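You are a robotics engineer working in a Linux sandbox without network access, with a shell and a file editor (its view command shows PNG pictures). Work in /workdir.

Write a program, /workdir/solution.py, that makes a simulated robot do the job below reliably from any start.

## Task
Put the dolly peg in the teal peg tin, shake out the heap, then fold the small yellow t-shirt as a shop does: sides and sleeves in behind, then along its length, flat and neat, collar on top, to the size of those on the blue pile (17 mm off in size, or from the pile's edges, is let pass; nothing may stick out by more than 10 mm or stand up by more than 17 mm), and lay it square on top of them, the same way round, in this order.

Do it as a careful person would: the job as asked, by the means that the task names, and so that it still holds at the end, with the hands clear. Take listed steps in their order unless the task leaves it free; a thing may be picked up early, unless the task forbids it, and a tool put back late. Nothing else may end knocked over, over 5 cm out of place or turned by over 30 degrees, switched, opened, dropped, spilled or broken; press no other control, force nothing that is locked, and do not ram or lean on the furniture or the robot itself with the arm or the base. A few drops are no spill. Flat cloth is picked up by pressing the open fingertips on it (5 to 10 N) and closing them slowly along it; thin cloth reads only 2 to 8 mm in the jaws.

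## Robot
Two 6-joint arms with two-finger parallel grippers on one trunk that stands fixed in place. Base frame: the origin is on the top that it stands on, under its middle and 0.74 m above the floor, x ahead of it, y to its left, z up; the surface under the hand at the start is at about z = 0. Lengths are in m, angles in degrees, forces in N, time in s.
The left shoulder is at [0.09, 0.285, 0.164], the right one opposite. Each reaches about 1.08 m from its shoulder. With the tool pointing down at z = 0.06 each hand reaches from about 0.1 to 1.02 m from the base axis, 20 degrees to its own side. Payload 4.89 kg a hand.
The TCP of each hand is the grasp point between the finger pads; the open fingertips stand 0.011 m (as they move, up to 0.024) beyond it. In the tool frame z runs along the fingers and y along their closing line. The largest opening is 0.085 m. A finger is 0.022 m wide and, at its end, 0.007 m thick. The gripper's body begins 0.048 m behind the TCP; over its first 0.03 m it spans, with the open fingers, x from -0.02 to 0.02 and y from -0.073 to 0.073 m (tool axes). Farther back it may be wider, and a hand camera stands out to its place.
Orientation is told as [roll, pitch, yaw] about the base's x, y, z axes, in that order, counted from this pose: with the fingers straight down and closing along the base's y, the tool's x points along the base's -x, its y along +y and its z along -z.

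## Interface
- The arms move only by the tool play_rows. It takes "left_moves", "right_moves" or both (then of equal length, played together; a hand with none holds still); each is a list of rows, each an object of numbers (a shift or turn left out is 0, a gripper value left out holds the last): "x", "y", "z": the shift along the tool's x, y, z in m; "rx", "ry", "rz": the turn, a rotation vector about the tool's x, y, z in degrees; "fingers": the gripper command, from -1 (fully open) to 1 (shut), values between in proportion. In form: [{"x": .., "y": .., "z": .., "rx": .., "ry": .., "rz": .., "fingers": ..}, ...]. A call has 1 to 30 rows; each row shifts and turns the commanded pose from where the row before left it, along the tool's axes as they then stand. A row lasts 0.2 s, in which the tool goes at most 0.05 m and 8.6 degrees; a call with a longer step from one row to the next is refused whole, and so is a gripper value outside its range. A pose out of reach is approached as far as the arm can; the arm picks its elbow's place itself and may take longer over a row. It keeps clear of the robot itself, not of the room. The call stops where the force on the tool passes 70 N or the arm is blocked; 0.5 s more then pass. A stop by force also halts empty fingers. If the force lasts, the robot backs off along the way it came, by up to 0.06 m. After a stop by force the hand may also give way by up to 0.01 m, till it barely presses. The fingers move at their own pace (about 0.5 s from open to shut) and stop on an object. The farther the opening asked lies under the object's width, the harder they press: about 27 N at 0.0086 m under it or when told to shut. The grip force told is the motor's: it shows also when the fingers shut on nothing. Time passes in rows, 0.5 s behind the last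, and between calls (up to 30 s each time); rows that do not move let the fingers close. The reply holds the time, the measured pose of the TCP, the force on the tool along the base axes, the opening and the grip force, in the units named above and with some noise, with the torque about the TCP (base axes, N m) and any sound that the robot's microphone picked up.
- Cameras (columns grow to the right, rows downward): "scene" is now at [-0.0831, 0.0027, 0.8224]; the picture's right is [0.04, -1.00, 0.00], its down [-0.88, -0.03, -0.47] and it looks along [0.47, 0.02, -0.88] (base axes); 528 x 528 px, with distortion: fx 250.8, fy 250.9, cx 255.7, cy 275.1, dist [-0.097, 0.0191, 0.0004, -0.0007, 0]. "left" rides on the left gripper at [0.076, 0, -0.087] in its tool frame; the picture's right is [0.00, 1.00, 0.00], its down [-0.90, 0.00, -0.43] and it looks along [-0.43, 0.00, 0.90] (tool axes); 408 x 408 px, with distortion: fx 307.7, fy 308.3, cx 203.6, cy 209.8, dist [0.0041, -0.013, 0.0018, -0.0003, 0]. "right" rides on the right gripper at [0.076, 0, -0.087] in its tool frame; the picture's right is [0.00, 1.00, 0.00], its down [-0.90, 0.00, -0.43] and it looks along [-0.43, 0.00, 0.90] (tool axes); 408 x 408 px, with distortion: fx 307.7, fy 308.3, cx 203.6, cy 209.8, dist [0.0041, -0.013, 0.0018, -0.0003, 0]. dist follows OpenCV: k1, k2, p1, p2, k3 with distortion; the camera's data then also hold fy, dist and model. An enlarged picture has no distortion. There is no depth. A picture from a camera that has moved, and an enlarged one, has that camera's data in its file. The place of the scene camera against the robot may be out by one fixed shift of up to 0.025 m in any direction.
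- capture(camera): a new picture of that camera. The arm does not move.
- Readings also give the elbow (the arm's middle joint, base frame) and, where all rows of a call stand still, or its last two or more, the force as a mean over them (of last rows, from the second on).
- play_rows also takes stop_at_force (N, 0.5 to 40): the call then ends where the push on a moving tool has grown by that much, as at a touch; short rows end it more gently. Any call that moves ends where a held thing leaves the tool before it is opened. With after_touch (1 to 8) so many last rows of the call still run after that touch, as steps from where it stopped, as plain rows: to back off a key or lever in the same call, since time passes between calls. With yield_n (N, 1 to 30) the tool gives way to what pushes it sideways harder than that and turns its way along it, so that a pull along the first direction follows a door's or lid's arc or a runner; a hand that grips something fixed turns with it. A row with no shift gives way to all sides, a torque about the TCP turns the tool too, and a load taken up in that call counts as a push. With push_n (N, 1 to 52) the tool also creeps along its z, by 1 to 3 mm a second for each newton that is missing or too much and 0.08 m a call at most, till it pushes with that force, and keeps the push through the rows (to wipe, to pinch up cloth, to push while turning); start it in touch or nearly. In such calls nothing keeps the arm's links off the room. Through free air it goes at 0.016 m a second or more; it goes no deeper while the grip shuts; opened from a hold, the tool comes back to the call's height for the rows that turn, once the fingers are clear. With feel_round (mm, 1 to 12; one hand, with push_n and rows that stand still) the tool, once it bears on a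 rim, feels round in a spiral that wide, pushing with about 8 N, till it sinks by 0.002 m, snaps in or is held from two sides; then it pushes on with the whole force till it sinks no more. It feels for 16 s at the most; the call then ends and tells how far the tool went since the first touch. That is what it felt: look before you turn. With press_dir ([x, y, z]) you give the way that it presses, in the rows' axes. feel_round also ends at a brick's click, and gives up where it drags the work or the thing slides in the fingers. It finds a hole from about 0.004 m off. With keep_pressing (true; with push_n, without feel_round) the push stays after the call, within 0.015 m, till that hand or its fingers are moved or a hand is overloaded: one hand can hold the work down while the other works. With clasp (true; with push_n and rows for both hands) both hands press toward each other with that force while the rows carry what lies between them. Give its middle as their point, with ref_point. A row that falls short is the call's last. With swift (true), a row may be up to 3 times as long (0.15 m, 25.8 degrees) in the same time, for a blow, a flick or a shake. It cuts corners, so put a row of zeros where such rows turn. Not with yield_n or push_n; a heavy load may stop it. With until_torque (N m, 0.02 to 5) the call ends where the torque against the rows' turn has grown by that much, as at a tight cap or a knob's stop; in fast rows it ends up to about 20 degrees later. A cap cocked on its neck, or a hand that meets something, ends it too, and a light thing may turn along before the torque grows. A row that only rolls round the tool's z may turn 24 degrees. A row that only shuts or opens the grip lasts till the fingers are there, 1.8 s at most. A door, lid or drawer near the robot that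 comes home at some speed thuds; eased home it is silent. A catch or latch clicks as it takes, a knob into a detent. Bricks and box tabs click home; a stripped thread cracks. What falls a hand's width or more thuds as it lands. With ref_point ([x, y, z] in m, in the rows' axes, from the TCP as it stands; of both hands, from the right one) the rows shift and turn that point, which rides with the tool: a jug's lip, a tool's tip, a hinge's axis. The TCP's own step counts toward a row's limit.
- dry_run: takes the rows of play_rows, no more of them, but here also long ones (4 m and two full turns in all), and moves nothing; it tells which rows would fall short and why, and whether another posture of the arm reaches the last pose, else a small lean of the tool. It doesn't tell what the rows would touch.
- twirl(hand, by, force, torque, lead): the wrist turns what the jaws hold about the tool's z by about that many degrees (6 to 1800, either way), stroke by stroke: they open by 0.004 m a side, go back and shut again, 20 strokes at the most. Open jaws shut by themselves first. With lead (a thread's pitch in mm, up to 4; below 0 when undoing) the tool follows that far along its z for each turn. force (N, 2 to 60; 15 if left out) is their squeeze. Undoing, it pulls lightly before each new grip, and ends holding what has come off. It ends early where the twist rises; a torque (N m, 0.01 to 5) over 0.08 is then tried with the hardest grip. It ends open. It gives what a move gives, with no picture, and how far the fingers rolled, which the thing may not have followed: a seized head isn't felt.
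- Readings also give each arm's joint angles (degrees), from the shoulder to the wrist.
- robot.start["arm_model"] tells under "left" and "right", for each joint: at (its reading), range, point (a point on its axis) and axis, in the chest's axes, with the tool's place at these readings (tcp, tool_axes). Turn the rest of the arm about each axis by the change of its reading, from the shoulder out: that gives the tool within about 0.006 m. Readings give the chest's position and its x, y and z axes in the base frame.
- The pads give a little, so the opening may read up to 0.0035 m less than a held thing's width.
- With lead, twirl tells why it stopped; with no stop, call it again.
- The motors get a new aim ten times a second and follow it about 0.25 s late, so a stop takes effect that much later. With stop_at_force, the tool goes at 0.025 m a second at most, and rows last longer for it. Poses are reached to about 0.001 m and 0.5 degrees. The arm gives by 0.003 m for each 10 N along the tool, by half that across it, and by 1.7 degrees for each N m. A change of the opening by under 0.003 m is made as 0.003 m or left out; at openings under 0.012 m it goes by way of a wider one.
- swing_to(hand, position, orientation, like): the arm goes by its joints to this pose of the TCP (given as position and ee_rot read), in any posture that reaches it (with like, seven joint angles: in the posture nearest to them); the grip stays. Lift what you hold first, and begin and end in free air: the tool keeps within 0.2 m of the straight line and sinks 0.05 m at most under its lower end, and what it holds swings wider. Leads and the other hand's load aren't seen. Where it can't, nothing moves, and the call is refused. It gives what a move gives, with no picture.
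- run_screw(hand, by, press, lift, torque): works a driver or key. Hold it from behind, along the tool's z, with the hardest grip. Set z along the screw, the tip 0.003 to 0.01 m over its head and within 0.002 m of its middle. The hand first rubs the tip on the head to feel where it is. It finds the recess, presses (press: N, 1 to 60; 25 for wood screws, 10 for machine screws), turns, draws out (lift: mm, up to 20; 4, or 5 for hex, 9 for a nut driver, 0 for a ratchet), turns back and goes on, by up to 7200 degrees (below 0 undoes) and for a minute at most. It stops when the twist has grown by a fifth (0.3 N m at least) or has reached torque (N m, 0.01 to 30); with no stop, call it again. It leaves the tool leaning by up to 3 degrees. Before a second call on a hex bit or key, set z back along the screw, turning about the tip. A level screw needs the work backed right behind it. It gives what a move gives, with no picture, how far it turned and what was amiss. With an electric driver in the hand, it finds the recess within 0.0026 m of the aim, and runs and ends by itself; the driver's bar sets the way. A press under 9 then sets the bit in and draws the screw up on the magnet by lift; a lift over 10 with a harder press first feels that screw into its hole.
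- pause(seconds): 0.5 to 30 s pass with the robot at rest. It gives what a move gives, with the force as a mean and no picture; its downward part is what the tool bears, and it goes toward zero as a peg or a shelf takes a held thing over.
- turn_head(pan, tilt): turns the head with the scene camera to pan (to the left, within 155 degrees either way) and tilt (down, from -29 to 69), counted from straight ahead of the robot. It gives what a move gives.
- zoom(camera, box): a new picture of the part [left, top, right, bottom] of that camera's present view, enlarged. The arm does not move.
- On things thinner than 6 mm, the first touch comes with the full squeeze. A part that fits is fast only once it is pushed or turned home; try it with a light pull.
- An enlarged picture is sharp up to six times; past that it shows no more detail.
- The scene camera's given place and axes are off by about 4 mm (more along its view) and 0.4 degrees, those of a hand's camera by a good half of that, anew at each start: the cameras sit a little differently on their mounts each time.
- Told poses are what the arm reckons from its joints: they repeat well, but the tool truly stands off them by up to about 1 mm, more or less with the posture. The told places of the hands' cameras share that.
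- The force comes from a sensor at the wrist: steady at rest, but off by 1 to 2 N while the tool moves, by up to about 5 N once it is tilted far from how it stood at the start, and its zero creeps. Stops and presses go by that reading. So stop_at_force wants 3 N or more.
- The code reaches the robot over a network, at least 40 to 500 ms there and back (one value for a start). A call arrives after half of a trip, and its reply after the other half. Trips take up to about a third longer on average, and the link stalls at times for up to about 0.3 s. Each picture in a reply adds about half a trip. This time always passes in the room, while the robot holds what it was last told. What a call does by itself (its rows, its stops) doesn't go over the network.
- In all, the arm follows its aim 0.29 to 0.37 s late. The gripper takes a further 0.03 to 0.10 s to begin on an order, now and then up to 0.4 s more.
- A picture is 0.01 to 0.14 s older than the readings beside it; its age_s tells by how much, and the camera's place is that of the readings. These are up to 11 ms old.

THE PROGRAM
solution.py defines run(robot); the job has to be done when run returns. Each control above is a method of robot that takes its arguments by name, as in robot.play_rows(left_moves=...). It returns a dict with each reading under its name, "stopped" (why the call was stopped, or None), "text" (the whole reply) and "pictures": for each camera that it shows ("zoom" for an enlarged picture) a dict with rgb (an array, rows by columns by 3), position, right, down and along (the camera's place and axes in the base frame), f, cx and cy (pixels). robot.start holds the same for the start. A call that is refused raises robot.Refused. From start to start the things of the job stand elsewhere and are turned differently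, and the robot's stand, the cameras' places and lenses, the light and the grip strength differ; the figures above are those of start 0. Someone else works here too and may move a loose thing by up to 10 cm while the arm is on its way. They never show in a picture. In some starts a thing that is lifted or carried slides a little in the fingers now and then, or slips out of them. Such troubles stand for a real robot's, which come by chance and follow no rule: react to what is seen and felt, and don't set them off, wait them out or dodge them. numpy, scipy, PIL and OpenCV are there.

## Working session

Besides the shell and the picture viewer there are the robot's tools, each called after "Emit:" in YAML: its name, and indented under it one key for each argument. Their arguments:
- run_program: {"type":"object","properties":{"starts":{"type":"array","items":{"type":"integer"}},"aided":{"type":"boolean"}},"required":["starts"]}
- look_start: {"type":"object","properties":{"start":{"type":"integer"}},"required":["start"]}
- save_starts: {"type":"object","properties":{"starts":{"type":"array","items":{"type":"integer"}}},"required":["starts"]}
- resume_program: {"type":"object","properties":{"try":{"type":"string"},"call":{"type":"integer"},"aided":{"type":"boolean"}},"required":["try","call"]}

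Start 0 reads:
time_s: 0.0
left_position: [0.5716, 0.3984, 0.3261]
left_ee_rot: [0.0, 0.0, 0.0]
left_ft_force: [0.0, 0.0, 0.0]
left_torque: [0.0, 0.0, 0.0]
left_grip_width: 0.085
left_finger_force: 0.2
left_joint angles: [-12.8, 0.4, 0.0, 92.7, 93.1, 90.0, -12.8]
left_elbow: [0.064, 0.4141, 0.5889]
right_position: [0.3882, 0.0021, 0.3725]
right_ee_rot: [0.0, 0.0, 0.0]
right_ft_force: [0.0, 0.0, 0.0]
right_torque: [0.0, 0.0, 0.0]
right_grip_width: 0.085
right_finger_force: 0.0
right_joint angles: [37.6, 3.6, 0.0, 82.6, 86.1, 90.0, 37.6]
right_elbow: [0.0769, -0.398, 0.5879]
chest position: [0.0001, -0.0001, 0.1641]
chest axes: [[1.0, 0.0, 0.0], [0.0, 1.0, 0.0], [0.0, 0.0, 1.0]]
head pan, tilt: [2.0, 61.8]
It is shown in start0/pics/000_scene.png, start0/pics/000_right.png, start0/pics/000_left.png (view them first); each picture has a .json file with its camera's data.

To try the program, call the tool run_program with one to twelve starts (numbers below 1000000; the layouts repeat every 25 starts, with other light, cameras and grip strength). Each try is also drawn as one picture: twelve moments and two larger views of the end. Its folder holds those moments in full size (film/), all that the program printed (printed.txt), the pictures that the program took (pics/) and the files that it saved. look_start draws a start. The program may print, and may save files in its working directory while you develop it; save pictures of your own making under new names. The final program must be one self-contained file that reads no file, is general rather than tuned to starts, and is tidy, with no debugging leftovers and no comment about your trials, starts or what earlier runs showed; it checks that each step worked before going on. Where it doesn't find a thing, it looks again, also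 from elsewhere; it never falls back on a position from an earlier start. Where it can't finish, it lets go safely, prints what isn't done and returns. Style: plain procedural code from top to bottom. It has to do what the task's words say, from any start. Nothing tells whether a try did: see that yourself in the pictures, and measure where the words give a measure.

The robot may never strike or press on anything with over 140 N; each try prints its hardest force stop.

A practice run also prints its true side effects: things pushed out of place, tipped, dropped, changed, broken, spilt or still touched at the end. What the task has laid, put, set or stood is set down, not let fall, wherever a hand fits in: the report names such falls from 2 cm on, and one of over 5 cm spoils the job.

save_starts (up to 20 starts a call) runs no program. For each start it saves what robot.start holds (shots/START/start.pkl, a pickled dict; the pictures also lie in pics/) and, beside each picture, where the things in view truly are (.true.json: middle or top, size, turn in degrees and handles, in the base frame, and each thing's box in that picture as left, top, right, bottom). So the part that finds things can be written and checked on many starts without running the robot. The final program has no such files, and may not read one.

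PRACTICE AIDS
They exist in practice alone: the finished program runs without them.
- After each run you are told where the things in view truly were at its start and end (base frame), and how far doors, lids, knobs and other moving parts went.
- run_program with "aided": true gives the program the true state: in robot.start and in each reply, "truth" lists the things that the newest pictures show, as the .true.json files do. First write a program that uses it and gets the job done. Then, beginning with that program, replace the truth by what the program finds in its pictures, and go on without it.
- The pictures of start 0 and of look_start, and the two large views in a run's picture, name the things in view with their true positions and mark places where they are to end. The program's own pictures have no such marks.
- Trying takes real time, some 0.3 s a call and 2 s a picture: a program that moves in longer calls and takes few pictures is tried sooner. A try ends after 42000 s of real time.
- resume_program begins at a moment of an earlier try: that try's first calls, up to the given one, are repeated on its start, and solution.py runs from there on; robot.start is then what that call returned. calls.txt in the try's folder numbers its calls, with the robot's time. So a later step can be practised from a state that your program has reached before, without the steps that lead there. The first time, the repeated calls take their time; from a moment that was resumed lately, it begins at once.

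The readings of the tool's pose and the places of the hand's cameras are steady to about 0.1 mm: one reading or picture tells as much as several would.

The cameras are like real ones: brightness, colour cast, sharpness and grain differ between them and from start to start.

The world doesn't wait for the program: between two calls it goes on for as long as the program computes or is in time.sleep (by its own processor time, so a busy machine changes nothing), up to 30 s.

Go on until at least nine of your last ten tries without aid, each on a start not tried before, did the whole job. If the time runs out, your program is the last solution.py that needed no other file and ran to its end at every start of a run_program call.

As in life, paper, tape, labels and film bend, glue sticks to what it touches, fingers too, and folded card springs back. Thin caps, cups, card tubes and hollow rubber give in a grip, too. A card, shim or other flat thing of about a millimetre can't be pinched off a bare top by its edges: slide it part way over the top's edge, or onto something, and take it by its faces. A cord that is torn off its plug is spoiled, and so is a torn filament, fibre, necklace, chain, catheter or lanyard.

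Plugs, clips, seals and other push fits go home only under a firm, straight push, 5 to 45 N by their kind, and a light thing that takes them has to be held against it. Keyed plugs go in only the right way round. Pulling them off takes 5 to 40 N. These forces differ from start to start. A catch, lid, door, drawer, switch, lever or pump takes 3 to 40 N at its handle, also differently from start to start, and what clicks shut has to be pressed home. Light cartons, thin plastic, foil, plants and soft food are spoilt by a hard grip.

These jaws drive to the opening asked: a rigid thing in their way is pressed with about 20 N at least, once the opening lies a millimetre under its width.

```bash
cd /workdir; ls -laR . | head -50; cat start0/pics/*.json; nproc; free -g; python3 -c "import cv2, scipy, numpy; print(cv2.__version__, scipy.__version__, numpy.__version__)"; pip list 2>/dev/null
```

```text
.:
total 16
drwxr-xr-x  4 agent agent 4096 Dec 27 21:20 .
drwxr-xr-x 22 root  root  4096 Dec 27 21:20 ..
drwxr-xr-x  2 agent agent 4096 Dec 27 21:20 pics
drwxr-xr-x  3 agent agent 4096 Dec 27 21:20 start0

./pics:
total 8
drwxr-xr-x 2 agent agent 4096 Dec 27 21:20 .
drwxr-xr-x 4 agent agent 4096 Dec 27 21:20 ..

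./start0:
total 12
drwxr-xr-x 3 agent agent 4096 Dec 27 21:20 .
drwxr-xr-x 4 agent agent 4096 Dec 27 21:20 ..
drwxr-xr-x 2 agent agent 4096 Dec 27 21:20 pics

./start0/pics:
total 856
drwxr-xr-x 2 agent agent   4096 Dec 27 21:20 .
drwxr-xr-x 3 agent agent   4096 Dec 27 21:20 ..
-rw-r--r-- 1 agent agent    275 Jan  1  1970 000_left.json
-rw-r--r-- 1 agent agent 195352 Jan  1  1970 000_left.png
-rw-r--r-- 1 agent agent    275 Jan  1  1970 000_right.json
-rw-r--r-- 1 agent agent 188062 Jan  1  1970 000_right.png
-rw-r--r-- 1 agent agent    276 Jan  1  1970 000_scene.json
-rw-r--r-- 1 agent agent 469347 Jan  1  1970 000_scene.png
{"position": [0.4959, 0.3983, 0.4133], "right": [0.0006, 1.0, -0.0004], "down": [0.9024, -0.0003, 0.4308], "along": [0.4308, -0.0005, -0.9024], "f": 307.7, "cx": 203.6, "cy": 209.8, "fy": 308.3, "dist": [0.0041, -0.013, 0.0018, -0.0003, 0], "model": "radial", "age_s": 0.027}{"position": [0.3111, 0.0024, 0.4597], "right": [0.0007, 1.0, -0.0004], "down": [0.9026, -0.0004, 0.4306], "along": [0.4306, -0.0008, -0.9026], "f": 307.7, "cx": 203.6, "cy": 209.8, "fy": 308.3, "dist": [0.0041, -0.013, 0.0018, -0.0003, 0], "model": "radial", "age_s": 0.035}{"position": [-0.0831, 0.0027, 0.8224], "right": [0.0353, -0.9994, 0.0], "down": [-0.8808, -0.0311, -0.4724], "along": [0.4722, 0.0167, -0.8814], "f": 250.8, "cx": 255.7, "cy": 275.1, "fy": 250.9, "dist": [-0.097, 0.0191, 0.0004, -0.0007, 0], "model": "radial", "age_s": 0.03}2
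               total        used        free      shared  buff/cache   available
Mem:               3           0           3           0           0           3
Swap:              0           0           0
4.12.0 1.16.1 2.3.5
```

View /workdir/start0/pics/000_scene.png

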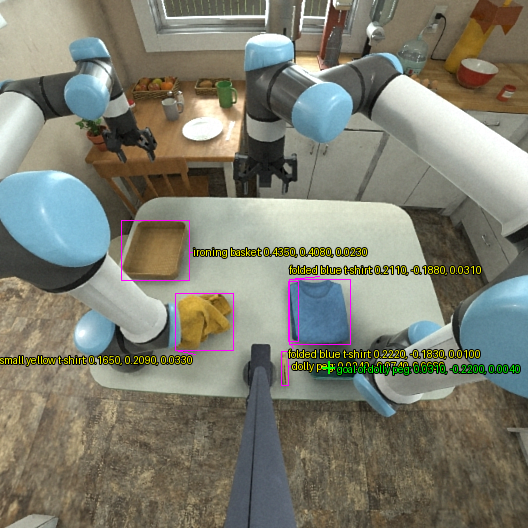

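View /workdir/start0/pics/000_right.png

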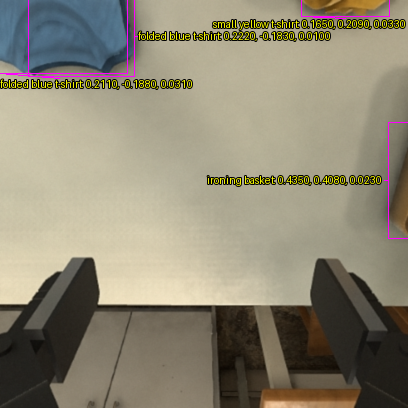

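View /workdir/start0/pics/000_left.png

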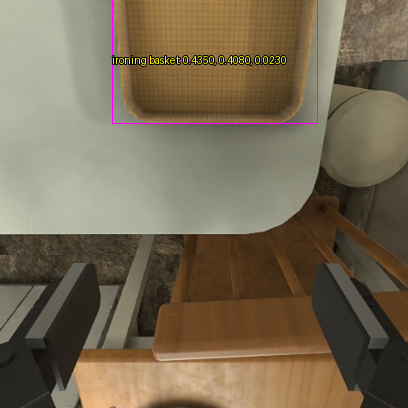

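Emit:
save_starts:
  starts: [0,1,2,3,4,5,6,7,8,9,10,11,12]

```text
shots/0: start.pkl, pics/000_scene.true.json, pics/000_right.true.json, pics/000_left.true.json
shots/1: start.pkl, pics/000_scene.true.json, pics/000_right.true.json, pics/000_left.true.json
shots/2: start.pkl, pics/000_scene.true.json, pics/000_right.true.json, pics/000_left.true.json
shots/3: start.pkl, pics/000_scene.true.json, pics/000_right.true.json, pics/000_left.true.json
shots/4: start.pkl, pics/000_scene.true.json, pics/000_right.true.json, pics/000_left.true.json
shots/5: start.pkl, pics/000_scene.true.json, pics/000_right.true.json, pics/000_left.true.json
shots/6: start.pkl, pics/000_scene.true.json, pics/000_right.true.json, pics/000_left.true.json
shots/7: start.pkl, pics/000_scene.true.json, pics/000_right.true.json, pics/000_left.true.json
shots/8: start.pkl, pics/000_scene.true.json, pics/000_right.true.json, pics/000_left.true.json
shots/9: start.pkl, pics/000_scene.true.json, pics/000_right.true.json, pics/000_left.true.json
shots/10: start.pkl, pics/000_scene.true.json, pics/000_right.true.json, pics/000_left.true.json
shots/11: start.pkl, pics/000_scene.true.json, pics/000_right.true.json, pics/000_left.true.json
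shots/12: start.pkl, pics/000_scene.true.json, pics/000_right.true.json, pics/000_left.true.json
```

Emit:
look_start:
  start: 1

```text
time_s: 0.0
left_position: [0.6022, 0.3664, 0.3349]
left_ee_rot: [-0.1, -0.1, 0.2]
left_ft_force: [0.0, 0.0, 0.0]
left_torque: [0.0, 0.0, 0.0]
left_grip_width: 0.0851
left_finger_force: 0.1
left_joint angles: [-8.7, 4.8, 0.0, 86.7, 91.7, 89.8, -8.5]
left_elbow: [0.0961, 0.418, 0.5881]
right_position: [0.5438, -0.1375, 0.3584]
right_ee_rot: [0.0, 0.0, 0.0]
right_ft_force: [0.0, 0.0, 0.0]
right_torque: [0.0, 0.0, 0.0]
right_grip_width: 0.0851
right_finger_force: 0.0
right_joint angles: [16.4, 7.1, 0.0, 80.8, 87.9, 90.0, 16.4]
right_elbow: [0.108, -0.3979, 0.586]
chest position: [-0.0001, -0.0001, 0.1639]
chest axes: [[1.0, 0.0, 0.0], [0.0, 1.0, 0.0], [0.0, 0.0, 1.0]]
head pan, tilt: [6.8, 68.8]
pictures: runs/002_start1/pics/000_scene.png, runs/002_start1/pics/000_right.png, runs/002_start1/pics/000_left.png
```

Emit:
save_starts:
  starts: [13,14,15,16,17,18,19,20,21,22,23,24]

```text
shots/13: start.pkl, pics/000_scene.true.json, pics/000_right.true.json, pics/000_left.true.json
shots/14: start.pkl, pics/000_scene.true.json, pics/000_right.true.json, pics/000_left.true.json
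shots/15: start.pkl, pics/000_scene.true.json, pics/000_right.true.json, pics/000_left.true.json
shots/16: start.pkl, pics/000_scene.true.json, pics/000_right.true.json, pics/000_left.true.json
shots/17: start.pkl, pics/000_scene.true.json, pics/000_right.true.json, pics/000_left.true.json
shots/18: start.pkl, pics/000_scene.true.json, pics/000_right.true.json, pics/000_left.true.json
shots/19: start.pkl, pics/000_scene.true.json, pics/000_right.true.json, pics/000_left.true.json
shots/20: start.pkl, pics/000_scene.true.json, pics/000_right.true.json, pics/000_left.true.json
shots/21: start.pkl, pics/000_scene.true.json, pics/000_right.true.json, pics/000_left.true.json
shots/22: start.pkl, pics/000_scene.true.json, pics/000_right.true.json, pics/000_left.true.json
shots/23: start.pkl, pics/000_scene.true.json, pics/000_right.true.json, pics/000_left.true.json
shots/24: start.pkl, pics/000_scene.true.json, pics/000_right.true.json, pics/000_left.true.json
```

```bash
cd /workdir; cat shots/0/pics/000_scene.true.json; echo; python3 -c "
import pickle
s=pickle.load(open('shots/0/start.pkl','rb'))
for k,v in s.items():
    if k=='pictures':
        for c,p in v.items(): print(c,{a:(b if a!='rgb' else b.shape) for a,b in p.items()})
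    else: print(k,repr(v))
"
```

```text
{"time_s": 0.0, "things": [{"name": "dolly peg", "centre": [0.024, -0.074, 0.008], "size": [0.099, 0.016, 0.016], "yaw": 3.0, "tilt": 0, "foot_top_z": [0.0, 0.016], "box": [281, 351, 288, 385]}, {"name": "tin", "top": [0.031, -0.22, 0.004], "size": [0.129, 0.069], "yaw": -91.0}, {"name": "small yellow t-shirt", "centre": [0.165, 0.209, 0.033], "corners": [[0.072, 0.27, 0.01], [0.149, 0.099, 0.008], [0.251, 0.136, 0.028], [0.184, 0.298, 0.007]], "top_z": 0.111, "own_corners": [[0.097, 0.209, 0.001], [0.156, 0.211, 0.001], [0.199, 0.11, 0.001], [0.11, 0.287, 0.001]], "lies_open": 0.19, "neck": [0.254, 0.203, 0.008], "box": [175, 293, 233, 350]}, {"name": "ironing basket", "centre": [0.435, 0.408, 0.023], "size": [0.245, 0.205, 0.045], "yaw": -1.0, "tilt": 0, "foot_top_z": [0.0, 0.045], "box": [121, 220, 189, 280]}, {"name": "folded blue t-shirt", "centre": [0.211, -0.188, 0.031], "size": [0.189, 0.229, 0.021], "yaw": -87.0, "tilt": 0, "foot_top_z": [0.021, 0.042], "box": [289, 279, 350, 344]}, {"name": "folded blue t-shirt", "centre": [0.222, -0.183, 0.01], "size": [0.189, 0.229, 0.021], "yaw": -90.0, "tilt": 0, "foot_top_z": [-0.002, 0.022], "box": [288, 281, 298, 341]}]}
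stopped None
text 'time_s: 0.0\nleft_position: [0.5716, 0.3984, 0.3261]\nleft_ee_rot: [0.0, 0.0, 0.0]\nleft_ft_force: [0.0, 0.0, 0.0]\nleft_torque: [0.0, 0.0, 0.0]\nleft_grip_width: 0.085\nleft_finger_force: 0.2\nleft_joint angles: [-12.8, 0.4, 0.0, 92.7, 93.1, 90.0, -12.8]\nleft_elbow: [0.064, 0.4141, 0.5889]\nright_position: [0.3882, 0.0021, 0.3725]\nright_ee_rot: [0.0, 0.0, 0.0]\nright_ft_force: [0.0, 0.0, 0.0]\nright_torque: [0.0, 0.0, 0.0]\nright_grip_width: 0.085\nright_finger_force: 0.0\nright_joint angles: [37.6, 3.6, 0.0, 82.6, 86.1, 90.0, 37.6]\nright_elbow: [0.0769, -0.398, 0.5879]\nchest position: [0.0001, -0.0001, 0.1641]\nchest axes: [[1.0, 0.0, 0.0], [0.0, 1.0, 0.0], [0.0, 0.0, 1.0]]\nhead pan, tilt: [2.0, 61.8]'
time_s 0.0
left_position [0.5716, 0.3984, 0.3261]
left_ee_rot [0.0, 0.0, 0.0]
left_ft_force [0.0, 0.0, 0.0]
left_torque [0.0, 0.0, 0.0]
left_grip_width 0.085
left_finger_force 0.2
left_joint angles [-12.8, 0.4, 0.0, 92.7, 93.1, 90.0, -12.8]
left_elbow [0.064, 0.4141, 0.5889]
right_position [0.3882, 0.0021, 0.3725]
right_ee_rot [0.0, 0.0, 0.0]
right_ft_force [0.0, 0.0, 0.0]
right_torque [0.0, 0.0, 0.0]
right_grip_width 0.085
right_finger_force 0.0
right_joint angles [37.6, 3.6, 0.0, 82.6, 86.1, 90.0, 37.6]
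right_elbow [0.0769, -0.398, 0.5879]
chest position [0.0001, -0.0001, 0.1641]
chest axes [[1.0, 0.0, 0.0], [0.0, 1.0, 0.0], [0.0, 0.0, 1.0]]
head pan, tilt [2.0, 61.8]
scene {'position': array([-0.0831,  0.0027,  0.8224]), 'right': array([ 0.0353, -0.9994,  0.    ]), 'down': array([-0.8808, -0.0311, -0.4724]), 'along': array([ 0.4722,  0.0167, -0.8814]), 'f': 250.8, 'cx': 255.7, 'cy': 275.1, 'fy': 250.9, 'dist': array([-0.097 ,  0.0191,  0.0004, -0.0007,  0.    ]), 'model': 'radial', 'age_s': 0.03, 'rgb': (528, 528, 3)}
right {'position': array([0.3111, 0.0024, 0.4597]), 'right': array([ 7.e-04,  1.e+00, -4.e-04]), 'down': array([ 9.026e-01, -4.000e-04,  4.306e-01]), 'along': array([ 4.306e-01, -8.000e-04, -9.026e-01]), 'f': 307.7, 'cx': 203.6, 'cy': 209.8, 'fy': 308.3, 'dist': array([ 0.0041, -0.013 ,  0.0018, -0.0003,  0.    ]), 'model': 'radial', 'age_s': 0.035, 'rgb': (408, 408, 3)}
left {'position': array([0.4959, 0.3983, 0.4133]), 'right': array([ 6.e-04,  1.e+00, -4.e-04]), 'down': array([ 9.024e-01, -3.000e-04,  4.308e-01]), 'along': array([ 4.308e-01, -5.000e-04, -9.024e-01]), 'f': 307.7, 'cx': 203.6, 'cy': 209.8, 'fy': 308.3, 'dist': array([ 0.0041, -0.013 ,  0.0018, -0.0003,  0.    ]), 'model': 'radial', 'age_s': 0.027, 'rgb': (408, 408, 3)}
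arm_model {'left': {'at': [-12.76, 0.36, 0.0, 92.69, 93.08, 89.99, -12.76], 'range': [[-170.0, 170.0], [-95.0, 112.0], [0.0, 0.0], [2.0, 164.0], [-66.0, 273.0], [-170.0, 170.0], [-175.0, 175.0]], 'point': [[0.06, 0.42, 0.0], [0.0905, 0.2854, 0.0], [0.0905, 0.2854, 0.0], [0.0642, 0.4138, 0.425], [0.4459, 0.5003, 0.4041], [0.474, 0.3764, 0.4041], [0.5716, 0.3985, 0.3042]], 'axis': [[0.0, 0.0, -1.0], [-0.2209, 0.9753, 0.0], [0.0, 0.0, 0.0], [-0.2209, 0.9753, 0.0], [0.2209, -0.9753, 0.0], [0.9753, 0.2209, 0.0003], [-0.0004, 0.0001, 1.0]], 'slides': [False, False, False, False, False, False, False], 'tcp': [0.5716, 0.3985, 0.1621], 'tool_axes': [[-1.0, -0.0001, -0.0004], [-0.0001, 1.0, -0.0001], [0.0004, -0.0001, -1.0]]}, 'right': {'at': [37.62, 3.58, 0.0, 82.56, 86.14, 90.01, 37.6], 'range': [[-170.0, 170.0], [-95.0, 112.0], [0.0, 0.0], [2.0, 164.0], [-66.0, 273.0], [-170.0, 170.0], [-175.0, 175.0]], 'point': [[0.06, -0.42, 0.0], [-0.0242, -0.3107, 0.0], [-0.0242, -0.3107, 0.0], [0.0768, -0.3982, 0.4242], [0.3866, -0.1595, 0.4505], [0.309, -0.0589, 0.4505], [0.3882, 0.0021, 0.3505]], 'axis': [[0.0, 0.0, 1.0], [-0.6104, 0.7921, 0.0], [0.0, 0.0, 0.0], [-0.6104, 0.7921, 0.0], [0.6104, -0.7921, 0.0], [-0.7921, -0.6104, 0.0001], [0.0, -0.0001, -1.0]], 'slides': [False, False, False, False, False, False, False], 'tcp': [0.3882, 0.0021, 0.2085], 'tool_axes': [[-1.0, -0.0004, 0.0], [-0.0004, 1.0, -0.0001], [0.0, -0.0001, -1.0]]}}
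```

```bash
cd /workdir; mkdir -p tmp; cat > tools_m.py <<'E'
import pickle, json, numpy as np, cv2
for k in range(0,25,9):
    ims=[]
    for i in range(k,k+9):
        if i<25:
            s=pickle.load(open(f'shots/{i}/start.pkl','rb'))
            im=s['pictures']['scene']['rgb'][...,::-1].copy()
            im=cv2.resize(im,(528,528))
            cv2.putText(im,str(i),(5,25),0,1,(0,0,255),2)
        else: im=np.zeros((528,528,3),np.uint8)
        ims.append(im)
    cv2.imwrite(f'tmp/m{k}.png',np.vstack([np.hstack(ims[j:j+3]) for j in (0,3,6)]))
for i in range(25):
    s=pickle.load(open(f'shots/{i}/start.pkl','rb'))
    print('---',i,s['left_position'],s['right_position'],s['head pan, tilt'],s['pictures']['scene']['position'],s['pictures']['scene']['f'],s['pictures']['scene']['rgb'].shape,s['pictures']['left']['f'],s['pictures']['left']['rgb'].shape, s['chest position'], s['arm_model']['left']['point'][0])
    for t in json.load(open(f'shots/{i}/pics/000_scene.true.json'))['things']:
        print('   ',t['name'],t.get('centre',t.get('top')),t.get('size'),t.get('yaw'),t.get('lies_open',''),t.get('top_z',''))
E
python3 tools_m.py
```

```text
--- 0 [0.5716, 0.3984, 0.3261] [0.3882, 0.0021, 0.3725] [2.0, 61.8] [-0.0831  0.0027  0.8224] 250.8 (528, 528, 3) 307.7 (408, 408, 3) [0.0001, -0.0001, 0.1641] [0.06, 0.42, 0.0]
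    dolly peg [0.024, -0.074, 0.008] [0.099, 0.016, 0.016] 3.0  
    tin [0.031, -0.22, 0.004] [0.129, 0.069] -91.0  
    small yellow t-shirt [0.165, 0.209, 0.033] None None 0.19 0.111
    ironing basket [0.435, 0.408, 0.023] [0.245, 0.205, 0.045] -1.0  
    folded blue t-shirt [0.211, -0.188, 0.031] [0.189, 0.229, 0.021] -87.0  
    folded blue t-shirt [0.222, -0.183, 0.01] [0.189, 0.229, 0.021] -90.0  
--- 1 [0.6022, 0.3664, 0.3349] [0.5438, -0.1375, 0.3584] [6.8, 68.8] [-0.0951  0.0077  0.8138] 280.9 (528, 528, 3) 307.7 (408, 408, 3) [-0.0001, -0.0001, 0.1639] [0.06, 0.42, 0.0]
    dolly peg [0.028, -0.093, 0.008] [0.099, 0.016, 0.016] 12.0  
    tin [0.023, -0.232, 0.004] [0.129, 0.069] -80.0  
    small yellow t-shirt [0.165, 0.209, 0.033] None None 0.19 0.111
    ironing basket [0.509, 0.389, 0.023] [0.245, 0.205, 0.045] -11.0  
--- 2 [0.5525, 0.3899, 0.2891] [0.5487, -0.1147, 0.2884] [3.3, 68.8] [-0.0947  0.0037  0.8137] 286.2 (528, 528, 3) 307.7 (408, 408, 3) [-0.0001, 0.0003, 0.164] [0.06, 0.42, 0.0]
    dolly peg [0.031, -0.093, 0.008] [0.099, 0.016, 0.016] -26.0  
    tin [0.007, -0.216, 0.004] [0.129, 0.069] -88.0  
    small yellow t-shirt [0.155, 0.191, 0.033] None None 0.19 0.111
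    ironing basket [0.484, 0.385, 0.023] [0.245, 0.205, 0.045] -13.0  
    folded blue t-shirt [0.216, -0.197, 0.031] [0.189, 0.229, 0.021] -93.0  
    folded blue t-shirt [0.226, -0.196, 0.01] [0.189, 0.229, 0.021] -95.0  
--- 3 [0.5689, 0.2973, 0.3378] [0.5538, -0.0906, 0.3206] [5.1, 64.4] [-0.0874  0.0065  0.819 ] 281.9 (528, 528, 3) 307.7 (408, 408, 3) [0.0, 0.0001, 0.1639] [0.06, 0.42, 0.0]
    dolly peg [0.027, -0.102, 0.008] [0.099, 0.016, 0.016] 1.0  
    tin [0.022, -0.228, 0.004] [0.129, 0.069] -83.0  
    small yellow t-shirt [0.155, 0.191, 0.033] None None 0.19 0.111
    ironing basket [0.466, 0.421, 0.023] [0.245, 0.205, 0.045] 1.0  
--- 4 [0.5522, 0.4323, 0.3287] [0.5526, -0.0936, 0.3245] [-6.8, 63.0] [-0.0854 -0.0088  0.8208] 239.9 (528, 528, 3) 307.7 (408, 408, 3) [0.0, 0.0, 0.164] [0.06, 0.42, 0.0]
    dolly peg [0.031, -0.103, 0.008] [0.099, 0.016, 0.016] -40.0  
    tin [0.012, -0.235, 0.004] [0.129, 0.069] -90.0  
    small yellow t-shirt [0.165, 0.209, 0.033] None None 0.19 0.111
    ironing basket [0.464, 0.404, 0.023] [0.245, 0.205, 0.045] 2.0  
--- 5 [0.4442, 0.4156, 0.2749] [0.5515, -0.1059, 0.2697] [-3.7, 68.8] [-0.0948 -0.0042  0.8137] 313.8 (528, 528, 3) 307.7 (408, 408, 3) [-0.0002, -0.0001, 0.164] [0.06, 0.42, 0.0]
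    dolly peg [0.01, -0.095, 0.008] [0.099, 0.016, 0.016] -20.0  
    tin [0.003, -0.218, 0.004] [0.129, 0.069] -98.0  
    small yellow t-shirt [0.165, 0.209, 0.033] None None 0.19 0.111
    ironing basket [0.537, 0.415, 0.023] [0.245, 0.205, 0.045] 10.0  
    folded blue t-shirt [0.225, -0.229, 0.031] [0.189, 0.229, 0.021] -88.0  
    folded blue t-shirt [0.235, -0.225, 0.01] [0.189, 0.229, 0.021] -91.0  
--- 6 [0.453, 0.4144, 0.3038] [0.5601, -0.0356, 0.271] [0.3, 68.8] [-9.450e-02  4.000e-04  8.137e-01] 319.5 (528, 528, 3) 307.7 (408, 408, 3) [-0.0, 0.0001, 0.1638] [0.06, 0.42, 0.0]
    dolly peg [0.034, -0.078, 0.008] [0.099, 0.016, 0.016] -6.0  
    tin [0.005, -0.207, 0.004] [0.129, 0.069] -97.0  
    small yellow t-shirt [0.155, 0.191, 0.033] None None 0.19 0.111
    ironing basket [0.491, 0.396, 0.023] [0.245, 0.205, 0.045] -5.0  
    folded blue t-shirt [0.221, -0.206, 0.031] [0.189, 0.229, 0.021] -89.0  
--- 7 [0.4917, 0.3953, 0.3125] [0.467, -0.0867, 0.3695] [1.1, 68.8] [-0.0946  0.0013  0.8137] 273.8 (528, 528, 3) 307.7 (408, 408, 3) [-0.0001, 0.0, 0.1641] [0.06, 0.42, 0.0]
    dolly peg [0.014, -0.091, 0.008] [0.099, 0.016, 0.016] -9.0  
    tin [0.021, -0.218, 0.004] [0.129, 0.069] -89.0  
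    small yellow t-shirt [0.155, 0.191, 0.033] None None 0.19 0.111
    ironing basket [0.51, 0.43, 0.023] [0.245, 0.205, 0.045] -4.0  
    folded blue t-shirt [0.222, -0.212, 0.031] [0.189, 0.229, 0.021] -86.0  
    folded blue t-shirt [0.234, -0.205, 0.01] [0.189, 0.229, 0.021] -88.0  
--- 8 [0.623, 0.4898, 0.2705] [0.59, -0.1601, 0.2645] [1.6, 67.2] [-0.0919  0.0019  0.8155] 243.2 (528, 528, 3) 307.7 (408, 408, 3) [0.0, -0.0, 0.164] [0.06, 0.42, 0.0]
    dolly peg [0.016, -0.097, 0.008] [0.099, 0.016, 0.016] -32.0  
    tin [0.015, -0.228, 0.004] [0.129, 0.069] -108.0  
    small yellow t-shirt [0.155, 0.191, 0.033] None None 0.19 0.111
    ironing basket [0.474, 0.381, 0.023] [0.245, 0.205, 0.045] -13.0  
    folded blue t-shirt [0.221, -0.219, 0.031] [0.189, 0.229, 0.021] -92.0  
    folded blue t-shirt [0.232, -0.218, 0.01] [0.189, 0.229, 0.021] -94.0  
--- 9 [0.5048, 0.3463, 0.3256] [0.5478, -0.1206, 0.282] [-4.6, 71.7] [-0.0999 -0.0049  0.8105] 296.4 (528, 528, 3) 307.7 (408, 408, 3) [0.0001, 0.0001, 0.164] [0.06, 0.42, 0.0]
    dolly peg [0.018, -0.101, 0.008] [0.099, 0.016, 0.016] -33.0  
    tin [0.006, -0.23, 0.004] [0.129, 0.069] -81.0  
    small yellow t-shirt [0.165, 0.209, 0.033] None None 0.19 0.111
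    ironing basket [0.475, 0.408, 0.023] [0.245, 0.205, 0.045] -9.0  
    folded blue t-shirt [0.222, -0.18, 0.031] [0.189, 0.229, 0.021] -86.0  
    folded blue t-shirt [0.234, -0.174, 0.01] [0.189, 0.229, 0.021] -89.0  
--- 10 [0.4682, 0.3079, 0.3728] [0.54, -0.1538, 0.3007] [2.9, 68.8] [-0.0946  0.0033  0.8137] 288.9 (528, 528, 3) 307.7 (408, 408, 3) [-0.0, -0.0, 0.1638] [0.06, 0.42, 0.0]
    dolly peg [0.035, -0.089, 0.008] [0.099, 0.016, 0.016] -26.0  
    tin [0.027, -0.243, 0.004] [0.129, 0.069] -89.0  
    small yellow t-shirt [0.155, 0.191, 0.033] None None 0.19 0.111
    ironing basket [0.488, 0.42, 0.023] [0.245, 0.205, 0.045] 2.0  
    folded blue t-shirt [0.219, -0.235, 0.031] [0.189, 0.229, 0.021] -88.0  
    folded blue t-shirt [0.229, -0.231, 0.01] [0.189, 0.229, 0.021] -91.0  
--- 11 [0.4797, 0.2914, 0.3628] [0.5363, -0.1652, 0.278] [-3.5, 64.5] [-0.0875 -0.0044  0.8189] 294.1 (528, 528, 3) 307.7 (408, 408, 3) [0.0002, -0.0001, 0.164] [0.06, 0.42, 0.0]
    dolly peg [0.028, -0.091, 0.008] [0.099, 0.016, 0.016] -29.0  
    tin [0.032, -0.237, 0.004] [0.129, 0.069] -86.0  
    small yellow t-shirt [0.155, 0.191, 0.033] None None 0.19 0.111
    ironing basket [0.522, 0.419, 0.023] [0.245, 0.205, 0.045] -8.0  
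    folded blue t-shirt [0.223, -0.207, 0.031] [0.189, 0.229, 0.021] -80.0  
    folded blue t-shirt [0.234, -0.195, 0.01] [0.189, 0.229, 0.021] -83.0  
--- 12 [0.5465, 0.4235, 0.3007] [0.592, -0.1561, 0.3223] [-2.3, 71.7] [-0.0999 -0.0025  0.8105] 285.9 (528, 528, 3) 307.7 (408, 408, 3) [0.0001, -0.0, 0.164] [0.06, 0.42, 0.0]
    dolly peg [0.022, -0.1, 0.008] [0.099, 0.016, 0.016] -19.0  
    tin [0.024, -0.24, 0.004] [0.129, 0.069] -99.0  
    small yellow t-shirt [0.165, 0.209, 0.033] None None 0.19 0.111
    ironing basket [0.437, 0.431, 0.023] [0.245, 0.205, 0.045] 3.0  
--- 13 [0.5829, 0.4362, 0.2924] [0.6059, -0.1958, 0.3374] [-7.1, 68.2] [-0.0941 -0.0082  0.8144] 300.8 (528, 528, 3) 307.7 (408, 408, 3) [-0.0, -0.0001, 0.1637] [0.06, 0.42, 0.0]
    dolly peg [0.016, -0.105, 0.008] [0.099, 0.016, 0.016] -27.0  
    tin [0.005, -0.233, 0.004] [0.129, 0.069] -85.0  
    small yellow t-shirt [0.155, 0.191, 0.033] None None 0.19 0.111
    ironing basket [0.459, 0.384, 0.023] [0.245, 0.205, 0.045] -34.0  
--- 14 [0.4909, 0.4503, 0.3093] [0.5595, -0.0525, 0.3239] [-5.0, 65.7] [-0.0896 -0.0062  0.8173] 255.5 (528, 528, 3) 307.7 (408, 408, 3) [0.0001, -0.0001, 0.1639] [0.06, 0.42, 0.0]
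    dolly peg [0.025, -0.089, 0.008] [0.099, 0.016, 0.016] -4.0  
    tin [0.012, -0.235, 0.004] [0.129, 0.069] -85.0  
    small yellow t-shirt [0.165, 0.209, 0.033] None None 0.19 0.111
    ironing basket [0.51, 0.394, 0.023] [0.245, 0.205, 0.045] 0.0  
--- 15 [0.5563, 0.3829, 0.2814] [0.5526, -0.0973, 0.2758] [3.4, 67.7] [-0.093   0.004   0.8149] 251.7 (528, 528, 3) 307.7 (408, 408, 3) [0.0001, -0.0002, 0.1639] [0.06, 0.42, 0.0]
    dolly peg [0.024, -0.11, 0.008] [0.099, 0.016, 0.016] -22.0  
    tin [0.021, -0.227, 0.004] [0.129, 0.069] -99.0  
    small yellow t-shirt [0.155, 0.191, 0.033] None None 0.19 0.111
    ironing basket [0.525, 0.413, 0.023] [0.245, 0.205, 0.045] 0.0  
    folded blue t-shirt [0.222, -0.232, 0.031] [0.189, 0.229, 0.021] -89.0  
    folded blue t-shirt [0.232, -0.228, 0.01] [0.189, 0.229, 0.021] -92.0  
--- 16 [0.5777, 0.3779, 0.2906] [0.5497, -0.1118, 0.3478] [6.2, 68.8] [-0.095   0.0071  0.8138] 320.6 (528, 528, 3) 307.7 (408, 408, 3) [-0.0001, -0.0, 0.1641] [0.06, 0.42, 0.0]
    dolly peg [0.008, -0.106, 0.008] [0.099, 0.016, 0.016] -11.0  
    tin [0.011, -0.215, 0.004] [0.129, 0.069] -85.0  
    small yellow t-shirt [0.165, 0.209, 0.033] None None 0.19 0.111
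    ironing basket [0.435, 0.413, 0.023] [0.245, 0.205, 0.045] -2.0  
--- 17 [0.5999, 0.4415, 0.3725] [0.5567, -0.0732, 0.3605] [16.7, 65.3] [-0.0917  0.0204  0.8178] 237.6 (528, 528, 3) 307.7 (408, 408, 3) [0.0, -0.0, 0.1641] [0.06, 0.42, 0.0]
    dolly peg [0.023, -0.085, 0.008] [0.099, 0.016, 0.016] -23.0  
    tin [0.015, -0.209, 0.004] [0.129, 0.069] -90.0  
    small yellow t-shirt [0.155, 0.191, 0.033] None None 0.19 0.111
    ironing basket [0.48, 0.371, 0.023] [0.245, 0.205, 0.045] -14.0  
--- 18 [0.5291, 0.3607, 0.3525] [0.6538, -0.2822, 0.2726] [-4.2, 71.6] [-0.0998 -0.0044  0.8105] 305.5 (528, 528, 3) 307.7 (408, 408, 3) [-0.0001, -0.0, 0.1641] [0.06, 0.42, 0.0]
    dolly peg [0.008, -0.1, 0.008] [0.099, 0.016, 0.016] -5.0  
    tin [0.015, -0.228, 0.004] [0.129, 0.069] -87.0  
    small yellow t-shirt [0.155, 0.191, 0.033] None None 0.19 0.111
    ironing basket [0.486, 0.405, 0.023] [0.245, 0.205, 0.045] 8.0  
--- 19 [0.5954, 0.5124, 0.2787] [0.6531, -0.2822, 0.2789] [-1.9, 70.4] [-0.0974 -0.002   0.8119] 253.6 (528, 528, 3) 307.7 (408, 408, 3) [0.0003, 0.0001, 0.1639] [0.06, 0.42, 0.0]
    dolly peg [0.025, -0.089, 0.008] [0.099, 0.016, 0.016] -4.0  
    tin [0.023, -0.229, 0.004] [0.129, 0.069] -85.0  
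    small yellow t-shirt [0.165, 0.209, 0.033] None None 0.19 0.111
    ironing basket [0.456, 0.385, 0.023] [0.245, 0.205, 0.045] -1.0  
--- 20 [0.6386, 0.4717, 0.2876] [0.5506, -0.1103, 0.3084] [-2.5, 68.8] [-0.0946 -0.0028  0.8137] 320.4 (528, 528, 3) 307.7 (408, 408, 3) [-0.0001, -0.0002, 0.164] [0.06, 0.42, 0.0]
    dolly peg [0.038, -0.11, 0.008] [0.099, 0.016, 0.016] -4.0  
    tin [0.014, -0.246, 0.004] [0.129, 0.069] -92.0  
    small yellow t-shirt [0.165, 0.209, 0.033] None None 0.19 0.111
    ironing basket [0.482, 0.402, 0.023] [0.245, 0.205, 0.045] 12.0  
    folded blue t-shirt [0.225, -0.197, 0.031] [0.189, 0.229, 0.021] -89.0  
    folded blue t-shirt [0.235, -0.193, 0.01] [0.189, 0.229, 0.021] -91.0  
--- 21 [0.4813, 0.377, 0.3651] [0.5548, -0.0847, 0.2775] [-4.6, 65.1] [-0.0886 -0.0058  0.8181] 306.9 (528, 528, 3) 307.7 (408, 408, 3) [-0.0, 0.0001, 0.164] [0.06, 0.42, 0.0]
    dolly peg [0.014, -0.107, 0.008] [0.099, 0.016, 0.016] 0.0  
    tin [0.008, -0.238, 0.004] [0.129, 0.069] -99.0  
    small yellow t-shirt [0.165, 0.209, 0.033] None None 0.19 0.111
    ironing basket [0.505, 0.38, 0.023] [0.245, 0.205, 0.045] 15.0  
    folded blue t-shirt [0.216, -0.201, 0.031] [0.189, 0.229, 0.021] -90.0  
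    folded blue t-shirt [0.226, -0.198, 0.01] [0.189, 0.229, 0.021] -93.0  
--- 22 [0.536, 0.4711, 0.2697] [0.6534, -0.2819, 0.2717] [-9.0, 68.8] [-0.0954 -0.0102  0.8137] 280.2 (528, 528, 3) 307.7 (408, 408, 3) [-0.0001, -0.0, 0.1642] [0.06, 0.42, 0.0]
    dolly peg [0.005, -0.084, 0.008] [0.099, 0.016, 0.016] -13.0  
    tin [0.016, -0.212, 0.004] [0.129, 0.069] -78.0  
    small yellow t-shirt [0.165, 0.209, 0.033] None None 0.19 0.11
    ironing basket [0.521, 0.396, 0.023] [0.245, 0.205, 0.045] 0.0  
--- 23 [0.5924, 0.4736, 0.3008] [0.5574, -0.0619, 0.3617] [0.2, 68.8] [-9.450e-02  2.000e-04  8.137e-01] 305.3 (528, 528, 3) 307.7 (408, 408, 3) [-0.0, 0.0001, 0.1641] [0.06, 0.42, 0.0]
    dolly peg [0.012, -0.092, 0.008] [0.099, 0.016, 0.016] -21.0  
    tin [0.024, -0.239, 0.004] [0.129, 0.069] -100.0  
    small yellow t-shirt [0.165, 0.209, 0.033] None None 0.19 0.111
    ironing basket [0.492, 0.384, 0.023] [0.245, 0.205, 0.045] 6.0  
--- 24 [0.4971, 0.3382, 0.2833] [0.6532, -0.2818, 0.2826] [-6.3, 68.3] [-0.0942 -0.0072  0.8142] 303.1 (528, 528, 3) 307.7 (408, 408, 3) [0.0001, -0.0, 0.1641] [0.06, 0.42, 0.0]
    dolly peg [0.013, -0.09, 0.008] [0.099, 0.016, 0.016] -20.0  
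    tin [0.007, -0.255, 0.004] [0.129, 0.069] -79.0  
    small yellow t-shirt [0.165, 0.209, 0.033] None None 0.19 0.111
    ironing basket [0.429, 0.415, 0.023] [0.245, 0.205, 0.045] -7.0  
```

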